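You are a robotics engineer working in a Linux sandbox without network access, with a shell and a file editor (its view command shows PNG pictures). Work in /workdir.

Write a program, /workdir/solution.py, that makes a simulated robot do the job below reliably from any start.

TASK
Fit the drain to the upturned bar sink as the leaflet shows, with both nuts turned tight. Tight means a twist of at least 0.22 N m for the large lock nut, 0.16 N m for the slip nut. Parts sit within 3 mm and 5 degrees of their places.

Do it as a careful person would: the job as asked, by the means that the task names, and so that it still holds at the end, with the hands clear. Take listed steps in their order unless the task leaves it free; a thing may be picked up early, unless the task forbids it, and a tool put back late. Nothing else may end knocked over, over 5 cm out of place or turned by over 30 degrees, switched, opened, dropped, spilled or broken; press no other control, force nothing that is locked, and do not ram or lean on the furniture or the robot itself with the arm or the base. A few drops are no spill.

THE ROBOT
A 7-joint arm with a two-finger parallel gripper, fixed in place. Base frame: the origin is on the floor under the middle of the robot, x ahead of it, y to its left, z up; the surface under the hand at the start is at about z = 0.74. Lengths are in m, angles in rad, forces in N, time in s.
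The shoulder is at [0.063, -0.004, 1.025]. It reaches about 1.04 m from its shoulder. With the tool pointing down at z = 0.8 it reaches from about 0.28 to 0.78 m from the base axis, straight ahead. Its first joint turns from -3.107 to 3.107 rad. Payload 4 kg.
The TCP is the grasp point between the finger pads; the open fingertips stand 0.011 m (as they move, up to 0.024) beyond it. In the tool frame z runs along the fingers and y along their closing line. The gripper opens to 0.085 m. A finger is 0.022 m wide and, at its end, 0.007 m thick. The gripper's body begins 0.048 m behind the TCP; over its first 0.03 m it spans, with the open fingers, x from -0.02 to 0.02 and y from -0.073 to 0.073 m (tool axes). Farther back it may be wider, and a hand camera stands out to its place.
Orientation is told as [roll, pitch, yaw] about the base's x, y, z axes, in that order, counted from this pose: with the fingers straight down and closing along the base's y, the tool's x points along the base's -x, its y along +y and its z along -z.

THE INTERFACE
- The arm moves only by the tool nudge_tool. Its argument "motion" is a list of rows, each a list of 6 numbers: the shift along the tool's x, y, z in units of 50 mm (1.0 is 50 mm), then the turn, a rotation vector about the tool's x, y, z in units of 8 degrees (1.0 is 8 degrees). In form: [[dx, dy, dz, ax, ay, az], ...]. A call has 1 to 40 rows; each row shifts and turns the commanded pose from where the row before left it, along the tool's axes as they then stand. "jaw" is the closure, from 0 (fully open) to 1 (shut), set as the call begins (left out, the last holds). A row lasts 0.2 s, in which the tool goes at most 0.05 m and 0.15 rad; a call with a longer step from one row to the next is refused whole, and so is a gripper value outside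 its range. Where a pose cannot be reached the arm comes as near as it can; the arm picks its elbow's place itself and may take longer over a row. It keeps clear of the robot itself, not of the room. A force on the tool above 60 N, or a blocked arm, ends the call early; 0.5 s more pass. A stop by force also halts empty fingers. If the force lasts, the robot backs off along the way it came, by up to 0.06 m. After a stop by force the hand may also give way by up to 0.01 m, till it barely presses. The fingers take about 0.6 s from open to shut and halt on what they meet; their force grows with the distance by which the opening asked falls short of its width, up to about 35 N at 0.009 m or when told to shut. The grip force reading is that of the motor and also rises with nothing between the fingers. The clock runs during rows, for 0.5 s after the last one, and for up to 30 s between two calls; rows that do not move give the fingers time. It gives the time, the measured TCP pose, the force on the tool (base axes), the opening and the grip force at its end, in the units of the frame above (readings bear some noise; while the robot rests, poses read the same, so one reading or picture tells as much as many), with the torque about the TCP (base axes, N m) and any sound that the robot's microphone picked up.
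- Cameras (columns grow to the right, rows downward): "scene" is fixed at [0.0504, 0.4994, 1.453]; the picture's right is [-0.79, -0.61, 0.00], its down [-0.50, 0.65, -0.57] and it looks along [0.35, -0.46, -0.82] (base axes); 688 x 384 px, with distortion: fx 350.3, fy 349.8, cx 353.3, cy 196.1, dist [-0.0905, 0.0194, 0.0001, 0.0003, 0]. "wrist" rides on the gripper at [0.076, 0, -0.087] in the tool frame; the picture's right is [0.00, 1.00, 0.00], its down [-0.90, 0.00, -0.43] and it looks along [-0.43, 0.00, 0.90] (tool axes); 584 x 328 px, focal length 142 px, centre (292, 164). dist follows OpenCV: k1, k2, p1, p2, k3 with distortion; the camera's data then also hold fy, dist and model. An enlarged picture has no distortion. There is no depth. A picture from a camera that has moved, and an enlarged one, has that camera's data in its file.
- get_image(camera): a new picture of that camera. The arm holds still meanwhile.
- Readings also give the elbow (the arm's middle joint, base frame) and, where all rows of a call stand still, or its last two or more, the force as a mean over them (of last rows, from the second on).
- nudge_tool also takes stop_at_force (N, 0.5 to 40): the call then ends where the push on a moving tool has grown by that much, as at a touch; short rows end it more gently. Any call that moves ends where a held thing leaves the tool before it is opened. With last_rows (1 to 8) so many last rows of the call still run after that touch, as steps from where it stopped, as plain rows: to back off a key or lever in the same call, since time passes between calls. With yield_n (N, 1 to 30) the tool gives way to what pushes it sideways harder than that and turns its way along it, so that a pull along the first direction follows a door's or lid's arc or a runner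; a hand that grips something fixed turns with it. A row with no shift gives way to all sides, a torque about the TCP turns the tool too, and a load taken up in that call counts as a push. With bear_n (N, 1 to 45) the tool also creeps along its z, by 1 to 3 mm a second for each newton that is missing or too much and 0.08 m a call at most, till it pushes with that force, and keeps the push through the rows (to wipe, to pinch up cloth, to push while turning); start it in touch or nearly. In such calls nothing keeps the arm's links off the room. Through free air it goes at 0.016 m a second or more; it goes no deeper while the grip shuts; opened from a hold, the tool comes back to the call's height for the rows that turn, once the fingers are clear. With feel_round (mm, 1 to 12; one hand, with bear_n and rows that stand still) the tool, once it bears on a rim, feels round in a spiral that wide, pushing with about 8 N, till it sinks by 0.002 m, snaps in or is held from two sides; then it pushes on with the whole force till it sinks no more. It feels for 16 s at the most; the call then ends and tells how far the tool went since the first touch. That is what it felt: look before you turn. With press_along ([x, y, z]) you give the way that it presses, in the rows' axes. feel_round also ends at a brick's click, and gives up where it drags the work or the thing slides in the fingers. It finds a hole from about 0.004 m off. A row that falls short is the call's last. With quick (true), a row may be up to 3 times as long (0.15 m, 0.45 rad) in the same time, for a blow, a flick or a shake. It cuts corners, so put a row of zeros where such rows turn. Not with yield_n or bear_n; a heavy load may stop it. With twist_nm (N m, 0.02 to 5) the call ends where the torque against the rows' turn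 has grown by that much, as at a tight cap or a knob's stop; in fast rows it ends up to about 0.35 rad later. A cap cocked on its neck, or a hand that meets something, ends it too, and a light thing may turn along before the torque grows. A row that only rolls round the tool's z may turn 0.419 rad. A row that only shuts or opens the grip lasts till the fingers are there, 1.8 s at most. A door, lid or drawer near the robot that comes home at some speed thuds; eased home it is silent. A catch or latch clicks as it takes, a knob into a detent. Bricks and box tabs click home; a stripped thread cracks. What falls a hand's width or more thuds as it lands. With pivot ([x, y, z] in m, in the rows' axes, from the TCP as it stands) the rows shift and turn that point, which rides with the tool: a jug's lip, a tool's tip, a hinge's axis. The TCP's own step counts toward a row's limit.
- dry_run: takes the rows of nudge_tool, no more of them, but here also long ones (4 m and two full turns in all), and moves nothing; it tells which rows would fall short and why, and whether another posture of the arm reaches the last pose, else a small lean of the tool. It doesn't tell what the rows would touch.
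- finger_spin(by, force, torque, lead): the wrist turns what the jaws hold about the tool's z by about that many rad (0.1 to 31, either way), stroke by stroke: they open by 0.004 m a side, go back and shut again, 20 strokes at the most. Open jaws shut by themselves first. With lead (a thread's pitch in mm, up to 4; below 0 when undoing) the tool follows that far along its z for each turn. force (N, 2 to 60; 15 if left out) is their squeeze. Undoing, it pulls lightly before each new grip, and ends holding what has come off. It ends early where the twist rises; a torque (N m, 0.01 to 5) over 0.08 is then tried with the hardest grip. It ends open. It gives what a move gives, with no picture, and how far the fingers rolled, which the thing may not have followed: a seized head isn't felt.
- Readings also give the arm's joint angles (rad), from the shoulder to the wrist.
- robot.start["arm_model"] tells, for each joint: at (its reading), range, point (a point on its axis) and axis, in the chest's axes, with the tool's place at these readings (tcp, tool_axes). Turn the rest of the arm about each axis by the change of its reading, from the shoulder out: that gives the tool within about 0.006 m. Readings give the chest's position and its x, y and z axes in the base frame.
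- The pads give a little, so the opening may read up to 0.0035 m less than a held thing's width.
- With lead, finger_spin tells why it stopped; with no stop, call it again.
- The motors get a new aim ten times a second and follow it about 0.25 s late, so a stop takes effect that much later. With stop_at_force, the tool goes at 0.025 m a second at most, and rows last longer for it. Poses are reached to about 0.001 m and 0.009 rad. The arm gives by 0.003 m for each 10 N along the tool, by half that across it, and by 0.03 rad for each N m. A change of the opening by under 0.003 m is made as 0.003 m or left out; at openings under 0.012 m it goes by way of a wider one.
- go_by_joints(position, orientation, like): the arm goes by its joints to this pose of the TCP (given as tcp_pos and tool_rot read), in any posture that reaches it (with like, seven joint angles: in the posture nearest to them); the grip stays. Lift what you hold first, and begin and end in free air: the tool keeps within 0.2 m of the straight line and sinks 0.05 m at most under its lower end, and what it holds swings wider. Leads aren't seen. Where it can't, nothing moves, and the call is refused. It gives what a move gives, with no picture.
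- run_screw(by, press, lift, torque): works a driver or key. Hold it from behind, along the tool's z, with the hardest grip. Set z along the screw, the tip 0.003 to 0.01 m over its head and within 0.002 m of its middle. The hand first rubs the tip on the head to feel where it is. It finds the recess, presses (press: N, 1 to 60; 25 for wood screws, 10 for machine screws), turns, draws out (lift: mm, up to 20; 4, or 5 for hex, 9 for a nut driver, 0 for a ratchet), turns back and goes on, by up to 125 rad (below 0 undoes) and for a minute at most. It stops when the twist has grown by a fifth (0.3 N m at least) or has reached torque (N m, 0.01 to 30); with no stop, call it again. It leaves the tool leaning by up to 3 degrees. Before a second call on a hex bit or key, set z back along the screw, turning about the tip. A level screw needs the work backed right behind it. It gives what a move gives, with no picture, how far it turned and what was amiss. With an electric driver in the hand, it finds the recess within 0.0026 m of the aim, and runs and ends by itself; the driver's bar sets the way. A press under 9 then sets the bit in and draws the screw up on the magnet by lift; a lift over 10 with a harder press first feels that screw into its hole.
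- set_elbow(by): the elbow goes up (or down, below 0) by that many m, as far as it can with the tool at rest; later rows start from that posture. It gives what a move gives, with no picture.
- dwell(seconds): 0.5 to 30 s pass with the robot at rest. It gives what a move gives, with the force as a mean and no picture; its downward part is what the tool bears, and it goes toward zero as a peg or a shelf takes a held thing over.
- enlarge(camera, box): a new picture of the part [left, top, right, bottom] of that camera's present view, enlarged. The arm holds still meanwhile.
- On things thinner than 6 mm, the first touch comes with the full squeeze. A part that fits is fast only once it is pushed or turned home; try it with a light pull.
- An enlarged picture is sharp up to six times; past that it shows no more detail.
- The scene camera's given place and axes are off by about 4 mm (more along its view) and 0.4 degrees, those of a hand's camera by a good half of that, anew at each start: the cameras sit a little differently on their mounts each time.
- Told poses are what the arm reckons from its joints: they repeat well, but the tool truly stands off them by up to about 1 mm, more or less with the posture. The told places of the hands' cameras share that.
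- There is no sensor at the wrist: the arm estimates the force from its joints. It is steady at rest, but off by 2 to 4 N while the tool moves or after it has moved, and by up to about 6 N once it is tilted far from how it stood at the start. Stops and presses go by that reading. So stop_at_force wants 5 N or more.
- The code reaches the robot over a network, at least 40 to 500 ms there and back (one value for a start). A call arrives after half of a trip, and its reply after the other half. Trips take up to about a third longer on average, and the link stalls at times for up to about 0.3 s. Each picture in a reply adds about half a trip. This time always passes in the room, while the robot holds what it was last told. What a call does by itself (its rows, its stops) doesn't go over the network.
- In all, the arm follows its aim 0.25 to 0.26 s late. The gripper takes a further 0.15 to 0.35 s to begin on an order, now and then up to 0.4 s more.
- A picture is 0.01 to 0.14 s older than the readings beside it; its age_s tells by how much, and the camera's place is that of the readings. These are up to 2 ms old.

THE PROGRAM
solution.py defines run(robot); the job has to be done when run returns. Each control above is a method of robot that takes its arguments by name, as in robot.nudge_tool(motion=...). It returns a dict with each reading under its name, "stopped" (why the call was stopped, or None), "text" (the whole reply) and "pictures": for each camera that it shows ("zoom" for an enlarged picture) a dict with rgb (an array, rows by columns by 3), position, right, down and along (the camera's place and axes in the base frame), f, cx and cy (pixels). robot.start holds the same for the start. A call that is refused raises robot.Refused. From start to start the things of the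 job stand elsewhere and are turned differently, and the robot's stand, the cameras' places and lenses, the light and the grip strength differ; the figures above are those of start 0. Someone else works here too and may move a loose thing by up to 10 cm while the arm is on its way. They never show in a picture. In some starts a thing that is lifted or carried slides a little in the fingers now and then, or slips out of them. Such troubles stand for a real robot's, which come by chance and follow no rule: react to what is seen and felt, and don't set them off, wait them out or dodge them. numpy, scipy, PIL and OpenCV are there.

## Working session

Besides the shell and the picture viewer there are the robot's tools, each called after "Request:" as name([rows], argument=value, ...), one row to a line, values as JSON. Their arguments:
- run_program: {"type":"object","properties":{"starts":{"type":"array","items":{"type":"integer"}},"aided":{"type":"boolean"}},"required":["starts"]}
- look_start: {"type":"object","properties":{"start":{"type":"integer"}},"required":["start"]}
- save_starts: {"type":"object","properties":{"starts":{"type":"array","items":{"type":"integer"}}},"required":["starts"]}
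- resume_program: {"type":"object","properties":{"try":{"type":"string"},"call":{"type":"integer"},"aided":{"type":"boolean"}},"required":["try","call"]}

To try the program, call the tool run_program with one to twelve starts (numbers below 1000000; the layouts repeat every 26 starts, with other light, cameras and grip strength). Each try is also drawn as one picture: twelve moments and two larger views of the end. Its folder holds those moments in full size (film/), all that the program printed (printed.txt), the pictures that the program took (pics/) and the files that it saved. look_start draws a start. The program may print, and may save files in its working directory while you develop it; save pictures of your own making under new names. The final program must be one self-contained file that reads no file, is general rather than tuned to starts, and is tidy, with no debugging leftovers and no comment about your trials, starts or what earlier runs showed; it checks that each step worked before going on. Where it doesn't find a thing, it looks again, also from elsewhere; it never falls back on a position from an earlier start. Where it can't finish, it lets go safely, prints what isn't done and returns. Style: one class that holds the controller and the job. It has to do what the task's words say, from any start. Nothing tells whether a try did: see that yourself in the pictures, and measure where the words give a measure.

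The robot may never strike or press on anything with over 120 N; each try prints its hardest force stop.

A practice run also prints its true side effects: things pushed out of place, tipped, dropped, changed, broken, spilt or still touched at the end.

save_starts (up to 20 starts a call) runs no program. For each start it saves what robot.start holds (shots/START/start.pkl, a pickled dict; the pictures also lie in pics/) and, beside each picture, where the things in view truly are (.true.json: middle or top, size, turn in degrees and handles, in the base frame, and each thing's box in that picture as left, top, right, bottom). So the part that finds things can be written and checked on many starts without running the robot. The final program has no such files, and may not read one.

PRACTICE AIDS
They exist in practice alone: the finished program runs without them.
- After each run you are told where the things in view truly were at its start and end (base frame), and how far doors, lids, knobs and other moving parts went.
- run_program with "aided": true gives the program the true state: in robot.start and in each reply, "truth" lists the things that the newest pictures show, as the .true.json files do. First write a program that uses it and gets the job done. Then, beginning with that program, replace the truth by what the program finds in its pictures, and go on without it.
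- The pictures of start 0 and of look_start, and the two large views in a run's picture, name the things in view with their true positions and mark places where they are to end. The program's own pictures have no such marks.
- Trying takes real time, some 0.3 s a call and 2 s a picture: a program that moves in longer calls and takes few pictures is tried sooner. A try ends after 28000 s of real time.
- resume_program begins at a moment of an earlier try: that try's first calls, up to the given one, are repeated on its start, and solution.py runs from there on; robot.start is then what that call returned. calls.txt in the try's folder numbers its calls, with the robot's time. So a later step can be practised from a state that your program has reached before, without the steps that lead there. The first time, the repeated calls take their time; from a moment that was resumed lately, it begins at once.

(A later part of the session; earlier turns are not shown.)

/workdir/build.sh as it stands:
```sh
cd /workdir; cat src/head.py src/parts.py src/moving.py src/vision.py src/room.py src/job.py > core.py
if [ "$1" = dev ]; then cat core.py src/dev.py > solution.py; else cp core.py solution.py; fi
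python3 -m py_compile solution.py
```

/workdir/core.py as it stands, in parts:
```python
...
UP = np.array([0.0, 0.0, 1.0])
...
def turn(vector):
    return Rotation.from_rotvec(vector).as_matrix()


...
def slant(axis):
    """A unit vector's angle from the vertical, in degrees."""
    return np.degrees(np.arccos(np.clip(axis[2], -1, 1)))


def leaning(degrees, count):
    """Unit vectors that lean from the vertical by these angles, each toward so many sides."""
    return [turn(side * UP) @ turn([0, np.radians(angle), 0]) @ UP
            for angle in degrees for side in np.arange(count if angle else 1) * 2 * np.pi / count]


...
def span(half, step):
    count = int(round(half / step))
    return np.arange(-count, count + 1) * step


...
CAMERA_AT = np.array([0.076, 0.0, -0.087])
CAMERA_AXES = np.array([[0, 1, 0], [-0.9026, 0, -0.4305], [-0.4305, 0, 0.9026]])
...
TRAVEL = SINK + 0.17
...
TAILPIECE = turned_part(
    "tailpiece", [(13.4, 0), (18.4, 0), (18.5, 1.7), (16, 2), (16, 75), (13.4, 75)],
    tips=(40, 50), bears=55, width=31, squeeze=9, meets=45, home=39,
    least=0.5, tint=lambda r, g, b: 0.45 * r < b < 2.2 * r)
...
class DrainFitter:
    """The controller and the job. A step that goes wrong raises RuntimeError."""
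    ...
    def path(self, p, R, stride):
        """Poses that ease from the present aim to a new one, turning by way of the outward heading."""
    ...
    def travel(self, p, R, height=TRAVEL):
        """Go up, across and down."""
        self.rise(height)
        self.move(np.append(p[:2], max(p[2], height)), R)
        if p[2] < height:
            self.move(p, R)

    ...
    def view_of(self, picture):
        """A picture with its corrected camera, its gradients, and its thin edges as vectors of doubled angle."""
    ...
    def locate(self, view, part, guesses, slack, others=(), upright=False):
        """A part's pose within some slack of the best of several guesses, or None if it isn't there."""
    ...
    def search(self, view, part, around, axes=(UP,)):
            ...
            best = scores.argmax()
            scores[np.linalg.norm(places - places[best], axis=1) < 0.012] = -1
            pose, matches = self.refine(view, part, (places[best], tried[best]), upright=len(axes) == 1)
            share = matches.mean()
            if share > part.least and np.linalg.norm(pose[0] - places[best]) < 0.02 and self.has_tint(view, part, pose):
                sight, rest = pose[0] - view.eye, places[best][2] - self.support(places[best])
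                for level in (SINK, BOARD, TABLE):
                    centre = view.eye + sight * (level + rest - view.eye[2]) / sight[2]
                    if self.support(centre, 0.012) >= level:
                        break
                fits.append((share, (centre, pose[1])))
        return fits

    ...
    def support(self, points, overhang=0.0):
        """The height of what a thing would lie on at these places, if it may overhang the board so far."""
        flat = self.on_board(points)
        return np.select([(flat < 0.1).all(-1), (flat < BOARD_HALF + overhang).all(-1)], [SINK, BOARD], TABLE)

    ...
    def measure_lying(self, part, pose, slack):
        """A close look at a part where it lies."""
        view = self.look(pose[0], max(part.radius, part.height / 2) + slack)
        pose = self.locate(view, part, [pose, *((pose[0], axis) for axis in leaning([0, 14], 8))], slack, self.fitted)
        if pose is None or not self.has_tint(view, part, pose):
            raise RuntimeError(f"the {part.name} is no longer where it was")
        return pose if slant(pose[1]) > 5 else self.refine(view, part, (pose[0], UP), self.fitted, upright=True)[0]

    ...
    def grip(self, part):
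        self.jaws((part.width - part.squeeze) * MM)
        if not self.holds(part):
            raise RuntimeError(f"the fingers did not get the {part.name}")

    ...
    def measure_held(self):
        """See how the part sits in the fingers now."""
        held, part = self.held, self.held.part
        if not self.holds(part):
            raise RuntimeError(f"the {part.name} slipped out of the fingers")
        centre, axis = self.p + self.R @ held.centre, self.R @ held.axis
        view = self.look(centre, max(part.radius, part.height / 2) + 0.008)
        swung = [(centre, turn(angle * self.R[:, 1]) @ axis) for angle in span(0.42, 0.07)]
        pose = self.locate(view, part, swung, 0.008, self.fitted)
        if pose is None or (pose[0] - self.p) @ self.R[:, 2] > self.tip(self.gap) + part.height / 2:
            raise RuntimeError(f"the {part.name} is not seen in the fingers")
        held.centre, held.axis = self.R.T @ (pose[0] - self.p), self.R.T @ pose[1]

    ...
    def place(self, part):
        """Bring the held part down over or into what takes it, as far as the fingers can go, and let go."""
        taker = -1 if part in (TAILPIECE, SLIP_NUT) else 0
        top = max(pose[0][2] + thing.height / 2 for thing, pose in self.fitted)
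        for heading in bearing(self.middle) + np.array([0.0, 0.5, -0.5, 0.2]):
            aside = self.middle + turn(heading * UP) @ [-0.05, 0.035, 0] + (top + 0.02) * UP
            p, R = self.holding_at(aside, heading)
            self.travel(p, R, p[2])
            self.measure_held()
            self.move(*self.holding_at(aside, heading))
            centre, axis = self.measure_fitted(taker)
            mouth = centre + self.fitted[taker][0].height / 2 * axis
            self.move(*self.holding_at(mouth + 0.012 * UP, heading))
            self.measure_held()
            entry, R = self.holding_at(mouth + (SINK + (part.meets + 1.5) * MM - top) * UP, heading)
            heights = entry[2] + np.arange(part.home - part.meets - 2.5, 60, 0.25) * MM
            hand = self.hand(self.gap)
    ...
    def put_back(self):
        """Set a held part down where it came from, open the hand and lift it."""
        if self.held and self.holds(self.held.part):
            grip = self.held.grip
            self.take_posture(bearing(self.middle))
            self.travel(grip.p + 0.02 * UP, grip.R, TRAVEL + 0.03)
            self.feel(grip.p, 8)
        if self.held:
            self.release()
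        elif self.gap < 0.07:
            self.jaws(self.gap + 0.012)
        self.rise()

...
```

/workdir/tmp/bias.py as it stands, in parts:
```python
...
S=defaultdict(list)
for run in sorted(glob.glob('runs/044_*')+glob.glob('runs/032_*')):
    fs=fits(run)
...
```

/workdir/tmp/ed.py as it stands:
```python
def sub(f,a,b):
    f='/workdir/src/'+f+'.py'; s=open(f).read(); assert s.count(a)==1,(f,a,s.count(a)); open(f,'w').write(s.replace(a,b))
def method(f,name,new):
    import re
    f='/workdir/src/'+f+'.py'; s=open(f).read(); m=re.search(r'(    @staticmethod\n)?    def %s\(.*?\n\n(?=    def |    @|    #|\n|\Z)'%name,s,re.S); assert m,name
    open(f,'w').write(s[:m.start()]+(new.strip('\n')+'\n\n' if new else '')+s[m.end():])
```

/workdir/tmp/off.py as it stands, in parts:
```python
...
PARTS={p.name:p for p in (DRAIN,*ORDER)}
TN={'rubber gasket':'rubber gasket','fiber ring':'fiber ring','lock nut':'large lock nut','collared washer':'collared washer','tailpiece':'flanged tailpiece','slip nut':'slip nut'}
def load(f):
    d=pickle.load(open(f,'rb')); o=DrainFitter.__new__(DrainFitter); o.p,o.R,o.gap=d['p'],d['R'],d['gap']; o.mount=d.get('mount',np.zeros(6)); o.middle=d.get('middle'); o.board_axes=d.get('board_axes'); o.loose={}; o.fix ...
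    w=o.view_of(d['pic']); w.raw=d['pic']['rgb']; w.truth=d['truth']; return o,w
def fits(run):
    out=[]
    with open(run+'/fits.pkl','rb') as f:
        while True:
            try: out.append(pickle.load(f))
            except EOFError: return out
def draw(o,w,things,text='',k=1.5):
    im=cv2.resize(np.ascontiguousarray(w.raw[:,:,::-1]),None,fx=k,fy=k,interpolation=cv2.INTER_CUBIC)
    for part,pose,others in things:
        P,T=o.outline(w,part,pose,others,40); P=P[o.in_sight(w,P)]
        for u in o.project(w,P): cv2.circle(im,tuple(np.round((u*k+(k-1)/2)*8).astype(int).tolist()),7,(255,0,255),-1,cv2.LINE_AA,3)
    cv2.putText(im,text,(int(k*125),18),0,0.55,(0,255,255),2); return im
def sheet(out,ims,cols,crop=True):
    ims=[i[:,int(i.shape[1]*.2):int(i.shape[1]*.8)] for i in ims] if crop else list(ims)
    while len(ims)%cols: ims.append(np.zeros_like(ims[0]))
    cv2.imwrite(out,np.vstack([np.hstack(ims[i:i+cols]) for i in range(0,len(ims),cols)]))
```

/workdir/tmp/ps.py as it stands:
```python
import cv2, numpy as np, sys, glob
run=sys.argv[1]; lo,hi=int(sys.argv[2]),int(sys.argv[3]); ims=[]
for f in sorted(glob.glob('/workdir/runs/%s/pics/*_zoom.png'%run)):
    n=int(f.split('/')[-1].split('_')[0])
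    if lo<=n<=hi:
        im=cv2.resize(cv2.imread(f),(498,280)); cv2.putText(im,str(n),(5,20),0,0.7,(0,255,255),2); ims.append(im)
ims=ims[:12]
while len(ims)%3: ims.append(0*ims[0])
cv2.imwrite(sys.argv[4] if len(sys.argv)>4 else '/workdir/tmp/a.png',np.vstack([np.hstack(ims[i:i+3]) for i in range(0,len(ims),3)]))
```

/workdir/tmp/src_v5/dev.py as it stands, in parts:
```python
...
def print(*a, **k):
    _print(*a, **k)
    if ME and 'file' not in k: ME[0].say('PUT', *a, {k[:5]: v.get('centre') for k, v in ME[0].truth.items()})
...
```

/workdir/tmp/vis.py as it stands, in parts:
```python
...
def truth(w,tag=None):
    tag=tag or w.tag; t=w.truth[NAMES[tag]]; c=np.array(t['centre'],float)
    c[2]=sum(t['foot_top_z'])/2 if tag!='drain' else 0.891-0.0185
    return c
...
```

View /workdir/tmp/a.png

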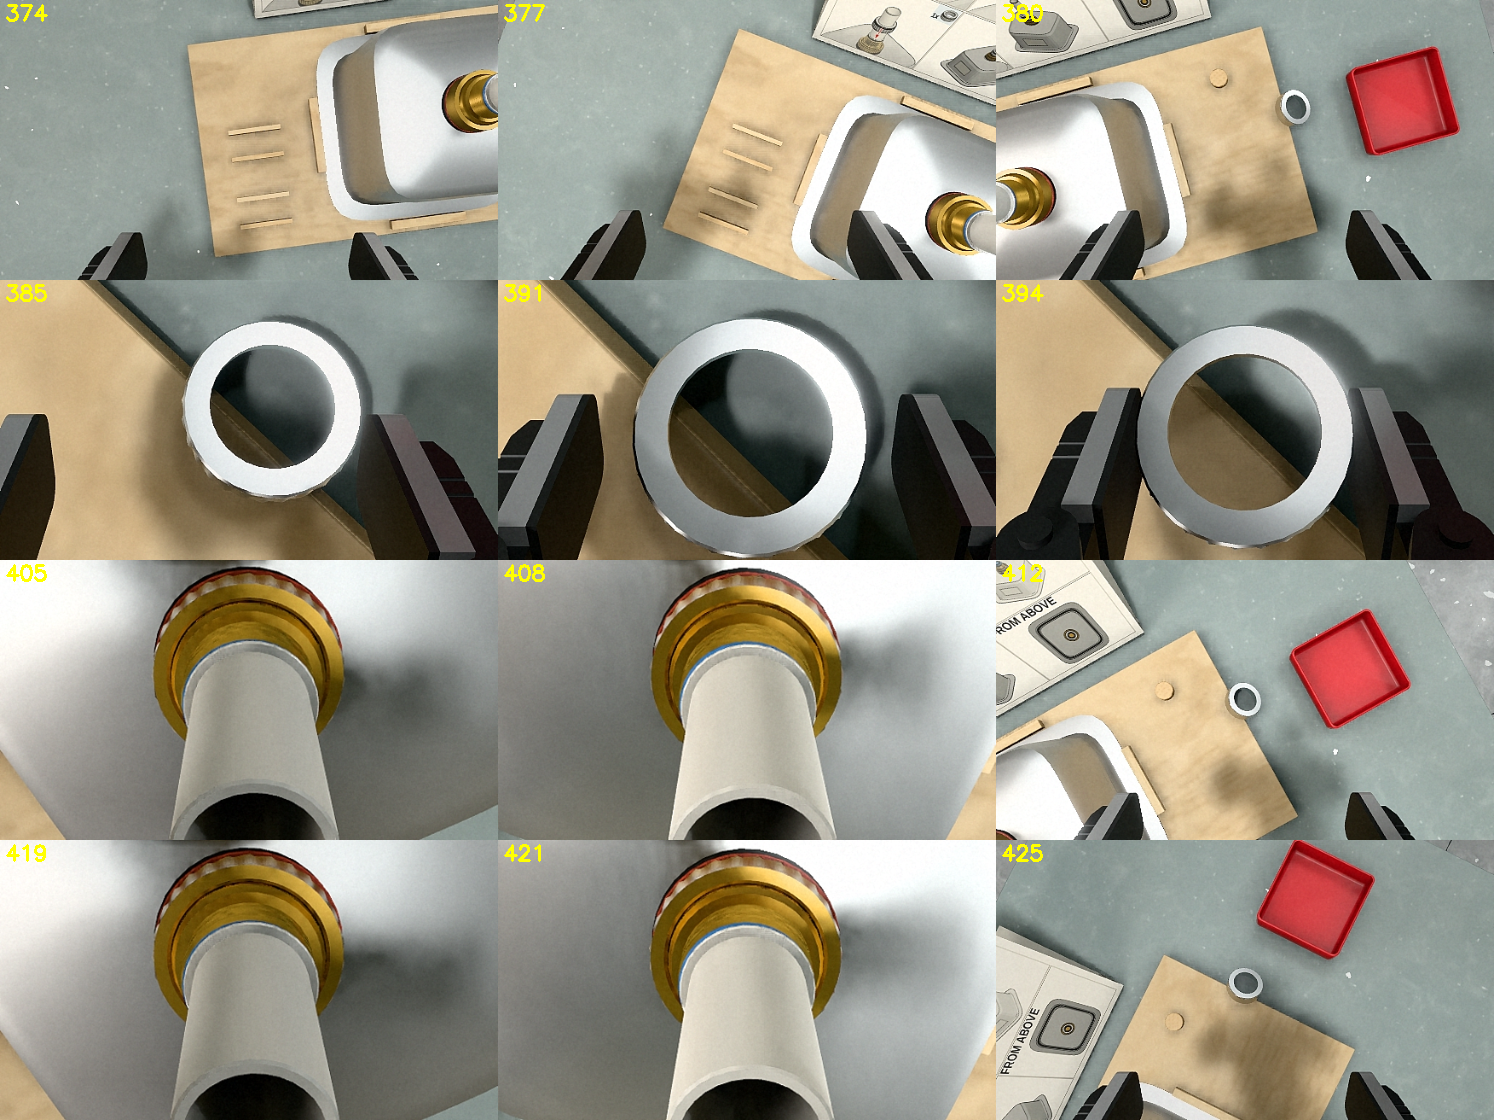

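View /workdir/tmp/b.png

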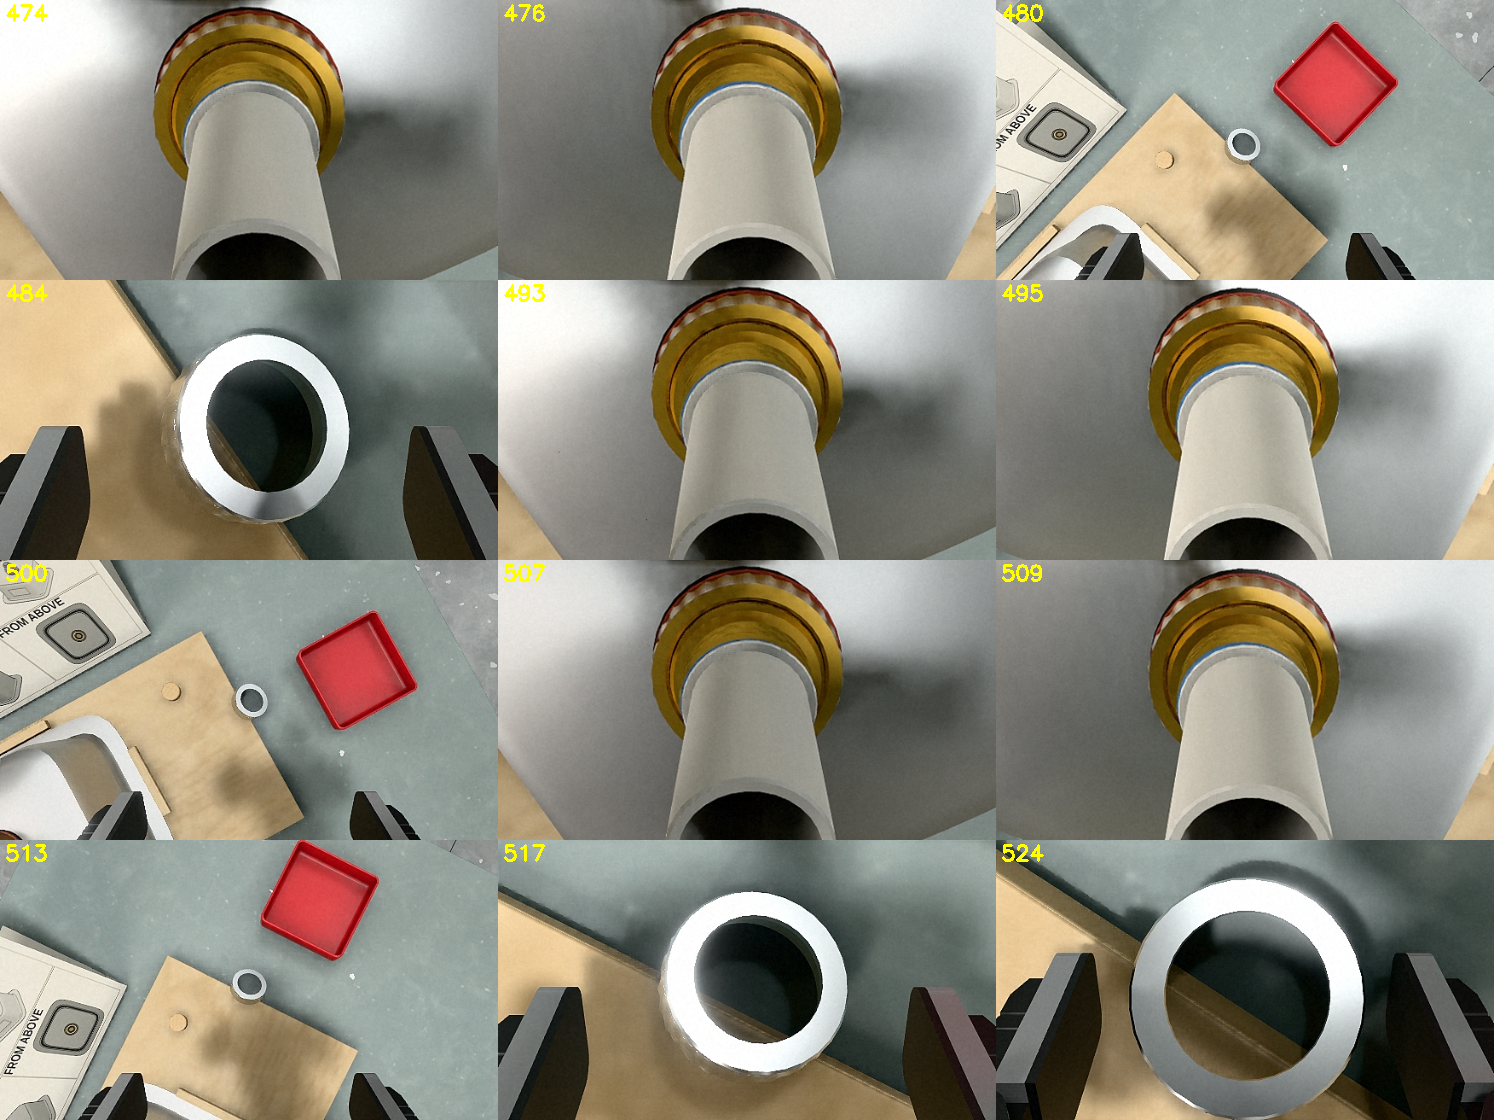

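```bash
cd /workdir
cat tmp/off.py; cat tmp/regress3.py; cat runs/056_start160/pics/307_zoom.json; ls -d runs/*/fits.pkl | wc -l; nproc
```

```text
import sys,pickle,glob,time; sys.path.insert(0,'/workdir')
from core import *
import core
PARTS={p.name:p for p in (DRAIN,*ORDER)}
TN={'rubber gasket':'rubber gasket','fiber ring':'fiber ring','lock nut':'large lock nut','collared washer':'collared washer','tailpiece':'flanged tailpiece','slip nut':'slip nut'}
def load(f):
    d=pickle.load(open(f,'rb')); o=DrainFitter.__new__(DrainFitter); o.p,o.R,o.gap=d['p'],d['R'],d['gap']; o.mount=d.get('mount',np.zeros(6)); o.middle=d.get('middle'); o.board_axes=d.get('board_axes'); o.loose={}; o.fixtures=[]
    w=o.view_of(d['pic']); w.raw=d['pic']['rgb']; w.truth=d['truth']; return o,w
def fits(run):
    out=[]
    with open(run+'/fits.pkl','rb') as f:
        while True:
            try: out.append(pickle.load(f))
            except EOFError: return out
def draw(o,w,things,text='',k=1.5):
    im=cv2.resize(np.ascontiguousarray(w.raw[:,:,::-1]),None,fx=k,fy=k,interpolation=cv2.INTER_CUBIC)
    for part,pose,others in things:
        P,T=o.outline(w,part,pose,others,40); P=P[o.in_sight(w,P)]
        for u in o.project(w,P): cv2.circle(im,tuple(np.round((u*k+(k-1)/2)*8).astype(int).tolist()),7,(255,0,255),-1,cv2.LINE_AA,3)
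    cv2.putText(im,text,(int(k*125),18),0,0.55,(0,255,255),2); return im
def sheet(out,ims,cols,crop=True):
    ims=[i[:,int(i.shape[1]*.2):int(i.shape[1]*.8)] for i in ims] if crop else list(ims)
    while len(ims)%cols: ims.append(np.zeros_like(ims[0]))
    cv2.imwrite(out,np.vstack([np.hstack(ims[i:i+cols]) for i in range(0,len(ims),cols)]))
import sys,os; sys.path.insert(0,'/workdir/tmp')
from off import *
from multiprocessing import Pool
cv2.setNumThreads(1)
def one(run):
    out=[]; n=0
    for f in fits(run):
        if len(f['guesses'])==1: continue
        part=PARTS[f['part']]; oth=[(PARTS[k],q) for k,q in f['others']]; n+=1
        o,w=load(run+'/v_%03d.pkl'%f['n'])
        r=o.locate(w,part,f['guesses'],f['slack'],oth,**f['k'])
        if bool(r)!=f['ok'] or (r and (np.linalg.norm(r[0]-f['pose'][0])>0.0003 or r[1]@f['pose'][1]<np.cos(np.radians(1)))):
            out.append('%s %d %s g%d old %s %.2f %s sl %.1f | new %s'%(run[5:],f['n'],f['part'],len(f['guesses']),f['ok'],f['share'],np.round(f['pose'][0]*1e3,1),slant(f['pose'][1]),r and (np.round(r[0]*1e3,1),round(float(slant(r[1])),1))))
    return n,out
if __name__=='__main__':
    runs=sorted(r for p in sys.argv[1:] for r in glob.glob('runs/%s_*'%p))
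    with Pool(2) as p: R=p.map(one,runs)
    print(sum(r[0] for r in R),'fits')
    for r in R:
        for l in r[1]: print(l)
{"position": [0.6294, -0.2756, 1.0833], "right": [-0.8433, -0.5375, -0.0072], "down": [-0.5332, 0.8347, 0.1376], "along": [-0.068, 0.1198, -0.9905], "f": 476.4, "cx": 291.7, "cy": 70.9, "age_s": 0.111}118
2
```

```bash
cd /workdir && cat > tmp/e21.py <<'EOF'
from ed import *
sub('job', '''            self.travel(p, R, p[2])
            self.measure_held()''', '''            self.travel(p, R, p[2] + part.height / 2)  # clear of the drain even if the part slides down
            self.measure_held()''')
sub('job', '''        """See how the part sits in the fingers now."""''', '''        """See how the part sits in the fingers now; it may have slid down or swung between them."""''')
sub('job', '''        swung = [(centre, turn(angle * self.R[:, 1]) @ axis) for angle in span(0.42, 0.07)]
        pose = self.locate(view, part, swung, 0.008, self.fitted)
''', '''        guesses = [(centre - slide * axis, turn(angle * self.R[:, 1]) @ axis)
                   for slide in np.arange(0, part.height / 2, 0.014) for angle in span(0.42, 0.07)]
        pose = self.locate(view, part, guesses, 0.008, self.fitted)
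''')
sub('job', "leaning([0, 14], 8))], slack, self.fitted)", "leaning([0, 14, 27], 8))],\n                           slack, self.fitted)")
sub('vision', "if self.support(centre, 0.012) >= level:", "if self.support(centre, part.radius) >= level:")
EOF
python3 tmp/e21.py && ./build.sh dev && cat > tmp/h160.py <<'EOF'
import sys, json; sys.path.insert(0,'/workdir/tmp')
from off import *
def plain(run, n, gap):
    j=json.load(open('runs/%s/pics/%03d_zoom.json'%(run,n))); pic={k:np.array(v) for k,v in j.items()}
    pic['rgb']=cv2.imread('runs/%s/pics/%03d_zoom.png'%(run,n))[:,:,::-1].copy()
    A=np.array([pic['right'],pic['down'],pic['along']]); u,s,vt=np.linalg.svd(A.T@CAMERA_AXES); R=u@vt
    o=DrainFitter.__new__(DrainFitter); o.R=R; o.p=pic['position']-R@CAMERA_AT; o.gap=gap; o.mount=np.zeros(6); o.fitted=[]
    w=o.view_of(pic); w.raw=pic['rgb']; return o,w
if __name__=='__main__':
    ims=[]; part=TAILPIECE
    for run,ns in (('056_start160',(278,281,286,294,298,307,342,345,349)),('056_start164',(277,280))):
        held=None
        for n in ns:
            o,w=plain(run,n,0.031)
            if held is None or n==342: held=(o.R.T@(-0.0235*UP), o.R.T@UP)
            c,a=o.p+o.R@held[0],o.R@held[1]
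            g=[(c-s*a,turn(t*o.R[:,1])@a) for s in np.arange(0,part.height/2,0.014) for t in span(0.42,0.07)]
            fitsl=[]; ref=o.refine
            def spy(*a,**k):
                r=ref(*a,**k); fitsl.append(r); return r
            o.refine=spy; t0=time.time(); r=o.locate(w,part,g,0.008)
            b=max(fitsl,key=lambda f:f[1].mean()*len(f[1])**.5); pose=b[0]
            foot=o.R.T@(pose[0]-part.height/2*pose[1]-o.p)
            print(run,n,bool(r),'%.2f'%b[1].mean(),np.round(o.R.T@(pose[0]-o.p)*1e3,1),np.round(np.degrees(o.R.T@pose[1])[:2],1),'foot',np.round(foot*1e3,1),' '.join('%.2f'%f[1].mean() for f in fitsl),'%.1fs'%(time.time()-t0))
            if r: held=(o.R.T@(r[0]-o.p),o.R.T@r[1])
            ims.append(draw(o,w,[(part,pose,[])],str(n),1.1))
    sheet('tmp/a.png',ims,4)
EOF
python3 tmp/h160.py
```

```text
056_start160 278 True 0.78 [-3.1 -0.1 21.8] [24.3  0.3] foot [-19.   -0.3  55.8] 0.78 0.52 0.40 0.49 0.36 0.49 1.3s
056_start160 281 True 0.64 [-4.9 -0.  20.4] [23.2  0.2] foot [-20.1  -0.2  54.7] 0.64 0.35 0.34 0.41 0.35 0.34 1.2s
056_start160 286 True 0.69 [-4.8 -0.2 20.5] [23.   0.4] foot [-19.9  -0.4  54.8] 0.69 0.46 0.37 0.39 0.23 0.68 1.2s
056_start160 294 True 0.73 [-4.7 -0.1 20.3] [23.   0.3] foot [-19.8  -0.4  54.6] 0.73 0.47 0.72 0.48 0.37 0.34 1.3s
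056_start160 298 True 0.73 [-4.7 -0.1 20.4] [23.   0.3] foot [-19.8  -0.4  54.7] 0.73 0.48 0.39 0.36 0.39 0.39 1.1s
056_start160 307 True 0.71 [-4.9 -0.1 20.5] [23.1  0.3] foot [-20.   -0.3  54.9] 0.71 0.70 0.38 0.35 0.32 0.37 1.1s
056_start160 342 True 0.78 [-3.7 -0.1 22. ] [24.   0.2] foot [-19.4  -0.3  56. ] 0.78 0.50 0.47 0.43 0.37 0.40 1.2s
056_start160 345 True 0.73 [-4.2 -0.1 22.2] [23.4  0.4] foot [-19.5  -0.4  56.4] 0.73 0.46 0.40 0.43 0.35 0.40 1.2s
056_start160 349 True 0.68 [-4.  -0.1 21.9] [23.3  0.4] foot [-19.3  -0.4  56.2] 0.58 0.68 0.39 0.43 0.40 0.66 1.2s
056_start164 277 True 0.70 [-6.5 -2.9 22.8] [24.4  0.3] foot [-22.5  -3.1  56.8] 0.70 0.37 0.45 0.40 0.29 0.40 1.2s
056_start164 280 False 0.21 [-15.6  -3.1  28.6] [43.2 -0. ] foot [-43.9  -3.1  53.2] 0.21 0.24 0.20 0.23 0.21 0.21 1.2s
```

View /workdir/tmp/a.png

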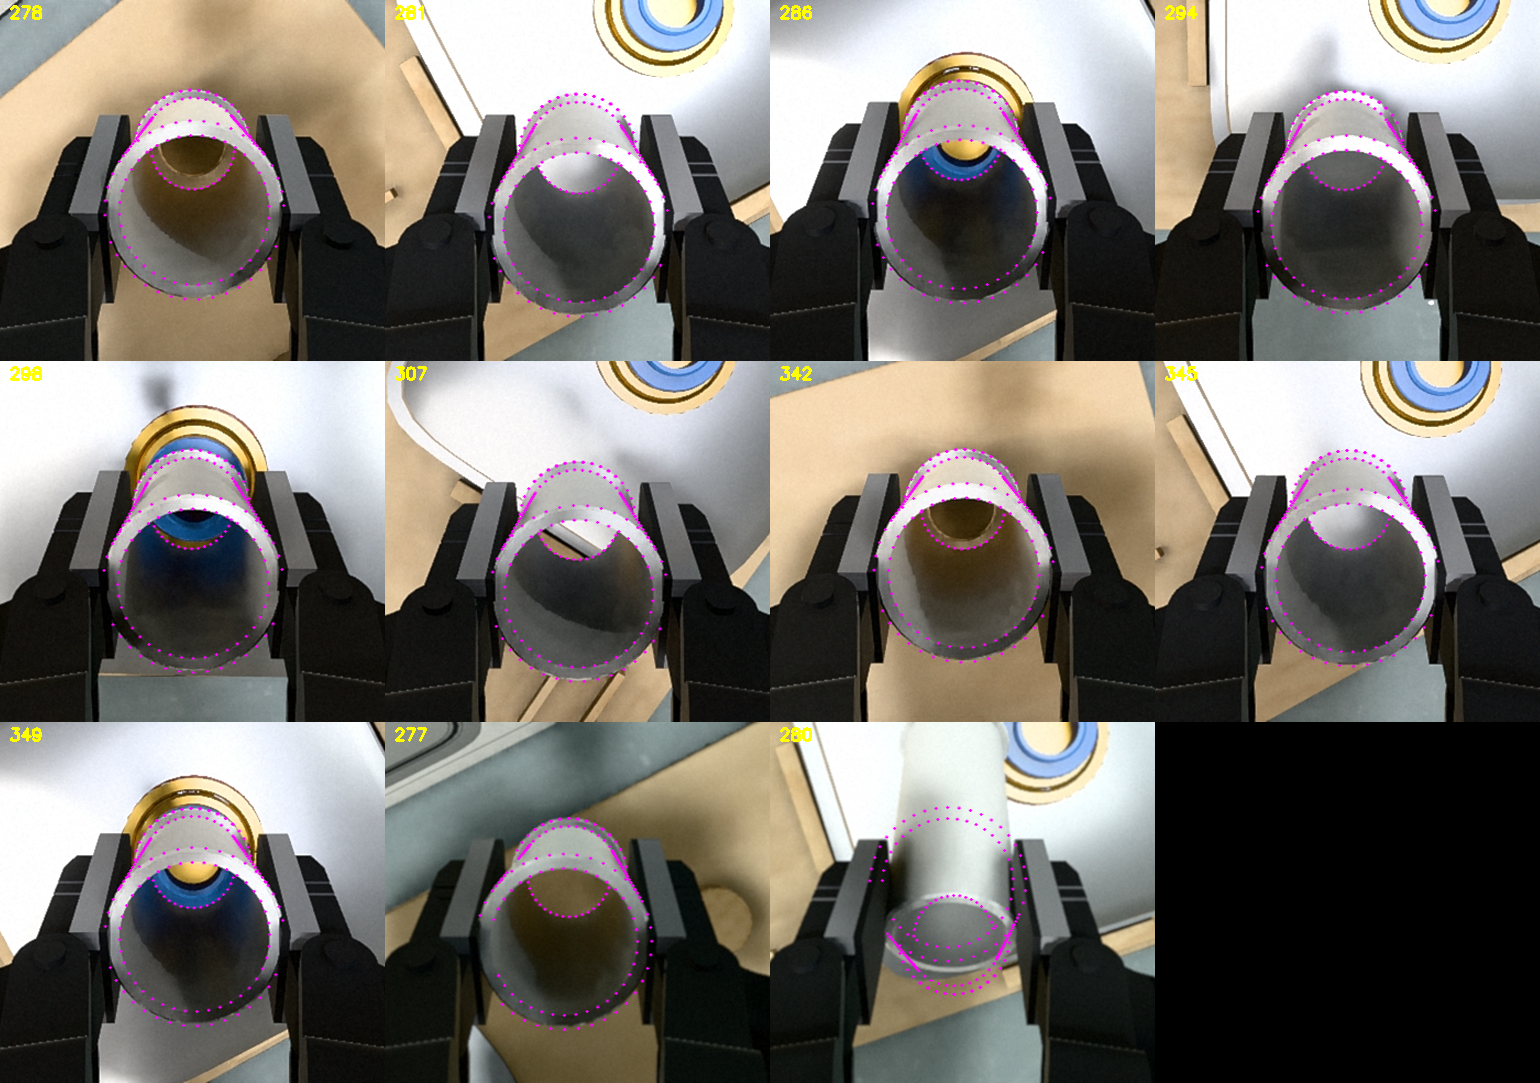

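```bash
cd /workdir && cat > tmp/basin.py <<'EOF'
import sys, json; sys.path.insert(0,'/workdir/tmp')
from off import *
from multiprocessing import Pool
cv2.setNumThreads(1)
part=TAILPIECE
def cases():
    out=[]
    for run in sorted(glob.glob('runs/049_*')+glob.glob('runs/044_*')):
        fs=[f for f in fits(run) if f['part']=='tailpiece' and len(f['guesses'])==13 and f['ok']]
        out+=[(run,f) for f in fs[1:3]]
    return out
def guesses(o,c,a,step):
    return [(c-s*a,turn(t*o.R[:,1])@a) for s in np.arange(0,part.height/2,0.014) for t in span(0.42,step)]
def one(args):
    i,(run,f),step=args; rng=np.random.default_rng(i)
    o,w=load(run+'/v_%03d.pkl'%f['n']); oth=[(PARTS[k],q) for k,q in f['others']]; res=[]
    for sl,sw in ((0.002,0.04),(0.028,0.1)):
        c,a=f['pose']; a2=turn(rng.uniform(-sw,sw)*o.R[:,1]+rng.uniform(-.015,.015)*o.R[:,0])@a
        c2=c+0.018*(a-a2)+rng.uniform(0,sl)*a2+rng.normal(0,0.0005,3)
        t0=time.time(); r=o.locate(w,part,guesses(o,c2,a2,step),0.008,oth); dt=time.time()-t0
        if r is None: res.append((-1,dt)); continue
        e=(r[0]-part.height/2*r[1])-(c-part.height/2*a); res.append((np.linalg.norm(e-(e@a)*a)*1e3,dt))
    return res
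if __name__=='__main__':
    C=cases()
    for step in map(float,sys.argv[1:]):
        with Pool(2) as p: R=np.array(p.map(one,[(i,c,step) for i,c in enumerate(C)]))
        for k in (0,1): e=R[:,k,0]; print('step',step,'case',k,len(e),'none',(e<0).sum(),'>0.5mm',(e>0.5).sum(),'>1mm',(e>1).sum(),'t %.1f'%R[:,k,1].mean(), np.round(np.sort(e)[-4:],1))
EOF
time python3 tmp/basin.py 0.07 0.035
```

```text
step 0.07 case 0 46 none 2 >0.5mm 2 >1mm 2 t 1.6 [0.3 0.4 2.6 3. ]
step 0.07 case 1 46 none 0 >0.5mm 3 >1mm 2 t 1.6 [0.5 0.8 2.8 2.9]
step 0.035 case 0 46 none 0 >0.5mm 0 >1mm 0 t 2.9 [0.3 0.3 0.3 0.4]
step 0.035 case 1 46 none 0 >0.5mm 0 >1mm 0 t 3.0 [0.3 0.3 0.4 0.4]
real	3m34.475s
user	5m56.322s
sys	0m59.953s
```

```bash
cd /workdir && cat > tmp/e22.py <<'EOF'
from ed import *
sub('job', '''        guesses = [(centre - slide * axis, turn(angle * self.R[:, 1]) @ axis)
                   for slide in np.arange(0, part.height / 2, 0.014) for angle in span(0.42, 0.07)]
''', '''        slides, step = ((0, 0.014, 0.028), 0.035) if part is TAILPIECE else ((0,), 0.07)
        guesses = [(centre - slide * axis, turn(angle * self.R[:, 1]) @ axis)
                   for slide in slides for angle in span(0.42, step)]
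''')
sub('job', '''        pose = self.locate(view, part, [pose, *((pose[0], axis) for axis in leaning([0, 14, 27], 8))],
                           slack, self.fitted)
''', '''        guesses = [pose, *((pose[0], axis) for axis in leaning([0, 14, 27], 8))]
        pose = self.locate(view, part, guesses, slack, self.fitted)
''')
EOF
python3 tmp/e22.py && ./build.sh dev && cat > tmp/basin2.py <<'EOF'
import sys, json; sys.path.insert(0,'/workdir/tmp')
from off import *
from multiprocessing import Pool
cv2.setNumThreads(1)
def cases():
    out=[]
    for run in sorted(glob.glob('runs/049_*')+glob.glob('runs/044_*')):
        F=fits(run)
        for name in TN:
            if name!='tailpiece': out+=[(run,f) for f in [f for f in F if f['part']==name and len(f['guesses'])==13 and f['ok']][1:3]]
    return out
def one(args):
    i,(run,f)=args; rng=np.random.default_rng(i); part=PARTS[f['part']]
    o,w=load(run+'/v_%03d.pkl'%f['n']); oth=[(PARTS[k],q) for k,q in f['others']]; res=[]
    for sl,sw in ((0.001,0.04),(0.007,0.3)):
        c,a=f['pose']; a2=turn(rng.uniform(-sw,sw)*o.R[:,1]+rng.uniform(-.02,.02)*o.R[:,0])@a
        c2=c+rng.uniform(0,sl)*UP+rng.normal(0,0.0005,3)
        r=o.locate(w,part,[(c2,turn(t*o.R[:,1])@a2) for t in span(0.42,0.07)],0.008,oth)
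        if r is None: res.append((-1,0)); continue
        e=(r[0]-part.height/2*r[1])-(c-part.height/2*a); res.append((np.linalg.norm(e-(e@a)*a)*1e3,np.degrees(np.arccos(min(1,a@r[1])))))
    return res
if __name__=='__main__':
    C=cases()
    with Pool(2) as p: R=np.array(p.map(one,list(enumerate(C))))
    for name in TN:
        m=np.array([f['part']==name for _,f in C])
        if m.any():
            for k in (0,1): e=R[m,k,0]; print(name,'case',k,len(e),'none',(e<0).sum(),'>0.5mm',(e>0.5).sum(), np.round(np.sort(e)[-3:],1),np.round(np.sort(R[m,k,1])[-3:],1))
EOF
time python3 tmp/basin2.py
```

```text
rubber gasket case 0 48 none 0 >0.5mm 0 [0. 0. 0.] [0.  0.  0.1]
rubber gasket case 1 48 none 0 >0.5mm 0 [0. 0. 0.] [0. 0. 0.]
fiber ring case 0 48 none 0 >0.5mm 0 [0. 0. 0.] [0.  0.1 0.1]
fiber ring case 1 48 none 0 >0.5mm 0 [0. 0. 0.] [0. 0. 0.]
lock nut case 0 46 none 0 >0.5mm 0 [0. 0. 0.] [0. 0. 0.]
lock nut case 1 46 none 0 >0.5mm 0 [0. 0. 0.] [0. 0. 0.]
collared washer case 0 46 none 0 >0.5mm 0 [0. 0. 0.] [0.  0.  0.1]
collared washer case 1 46 none 0 >0.5mm 0 [0. 0. 0.] [0.  0.1 0.1]
slip nut case 0 44 none 0 >0.5mm 0 [0. 0. 0.] [0. 0. 0.]
slip nut case 1 44 none 0 >0.5mm 0 [0. 0. 0.] [0. 0. 0.]
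real	2m56.475s
user	5m13.446s
sys	0m32.888s
```

```bash
cd /workdir && cat > tmp/regress4.py <<'EOF'
import sys,os; sys.path.insert(0,'/workdir/tmp')
from off import *
from multiprocessing import Pool
cv2.setNumThreads(1)
def one(run):
    out=[]; n=0
    for f in fits(run):
        if len(f['guesses'])!=10 or f['slack']<0.01: continue
        part=PARTS[f['part']]; oth=[(PARTS[k],q) for k,q in f['others']]; n+=1
        o,w=load(run+'/v_%03d.pkl'%f['n']); g=f['guesses'][0]
        r=o.locate(w,part,[g,*((g[0],a) for a in leaning([0,14,27],8))],f['slack'],oth)
        if bool(r)!=f['ok'] or (r and (np.linalg.norm(r[0]-f['pose'][0])>0.0004 or r[1]@f['pose'][1]<np.cos(np.radians(1.5)))):
            t=w.truth.get(TN[f['part']],{})
            out.append('%s %d %s old %s %.2f %s sl %.1f | new %s | truth %s %s'%(run[5:],f['n'],f['part'],f['ok'],f['share'],np.round(f['pose'][0]*1e3,1),slant(f['pose'][1]),r and (np.round(r[0]*1e3,1),round(float(slant(r[1])),1)),t.get('centre'),t.get('tilt')))
    return n,out
if __name__=='__main__':
    runs=sorted(r for p in sys.argv[1:] for r in glob.glob('runs/%s_*'%p))
    with Pool(2) as p: R=p.map(one,runs,1)
    print(sum(r[0] for r in R),'fits')
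    for r in R:
        for l in r[1]: print(l)
EOF
time python3 tmp/regress4.py 044 049 050
```

```text
202 fits
real	3m30.042s
user	6m14.860s
sys	0m27.785s
```

```bash
cd /workdir && cat > tmp/e23.py <<'EOF'
from ed import *
sub('job', "self.travel(grip.p + 0.02 * UP, grip.R, TRAVEL + 0.03)", "self.travel(grip.p + (0.02 + self.held.part.height / 2) * UP, grip.R, TRAVEL + 0.03)")
EOF
python3 tmp/e23.py && ./build.sh dev && awk 'length>120' core.py; rm -rf tmp/src_v6; cp -r src tmp/src_v6; diff -r tmp/src_v5 src
```

```text
diff -r tmp/src_v5/job.py src/job.py
93c93,94
<         pose = self.locate(view, part, [pose, *((pose[0], axis) for axis in leaning([0, 14], 8))], slack, self.fitted)
---
>         guesses = [pose, *((pose[0], axis) for axis in leaning([0, 14, 27], 8))]
>         pose = self.locate(view, part, guesses, slack, self.fitted)
132c133
<         """See how the part sits in the fingers now."""
---
>         """See how the part sits in the fingers now; it may have slid down or swung between them."""
138,139c139,142
<         swung = [(centre, turn(angle * self.R[:, 1]) @ axis) for angle in span(0.42, 0.07)]
<         pose = self.locate(view, part, swung, 0.008, self.fitted)
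---
>         slides, step = ((0, 0.014, 0.028), 0.035) if part is TAILPIECE else ((0,), 0.07)
>         guesses = [(centre - slide * axis, turn(angle * self.R[:, 1]) @ axis)
>                    for slide in slides for angle in span(0.42, step)]
>         pose = self.locate(view, part, guesses, 0.008, self.fitted)
169c172
<             self.travel(p, R, p[2])
---
>             self.travel(p, R, p[2] + part.height / 2)  # clear of the drain even if the part slides down
204c207
<             self.travel(grip.p + 0.02 * UP, grip.R, TRAVEL + 0.03)
---
>             self.travel(grip.p + (0.02 + self.held.part.height / 2) * UP, grip.R, TRAVEL + 0.03)
diff -r tmp/src_v5/vision.py src/vision.py
179c179
<                     if self.support(centre, 0.012) >= level:
---
>                     if self.support(centre, part.radius) >= level:
```

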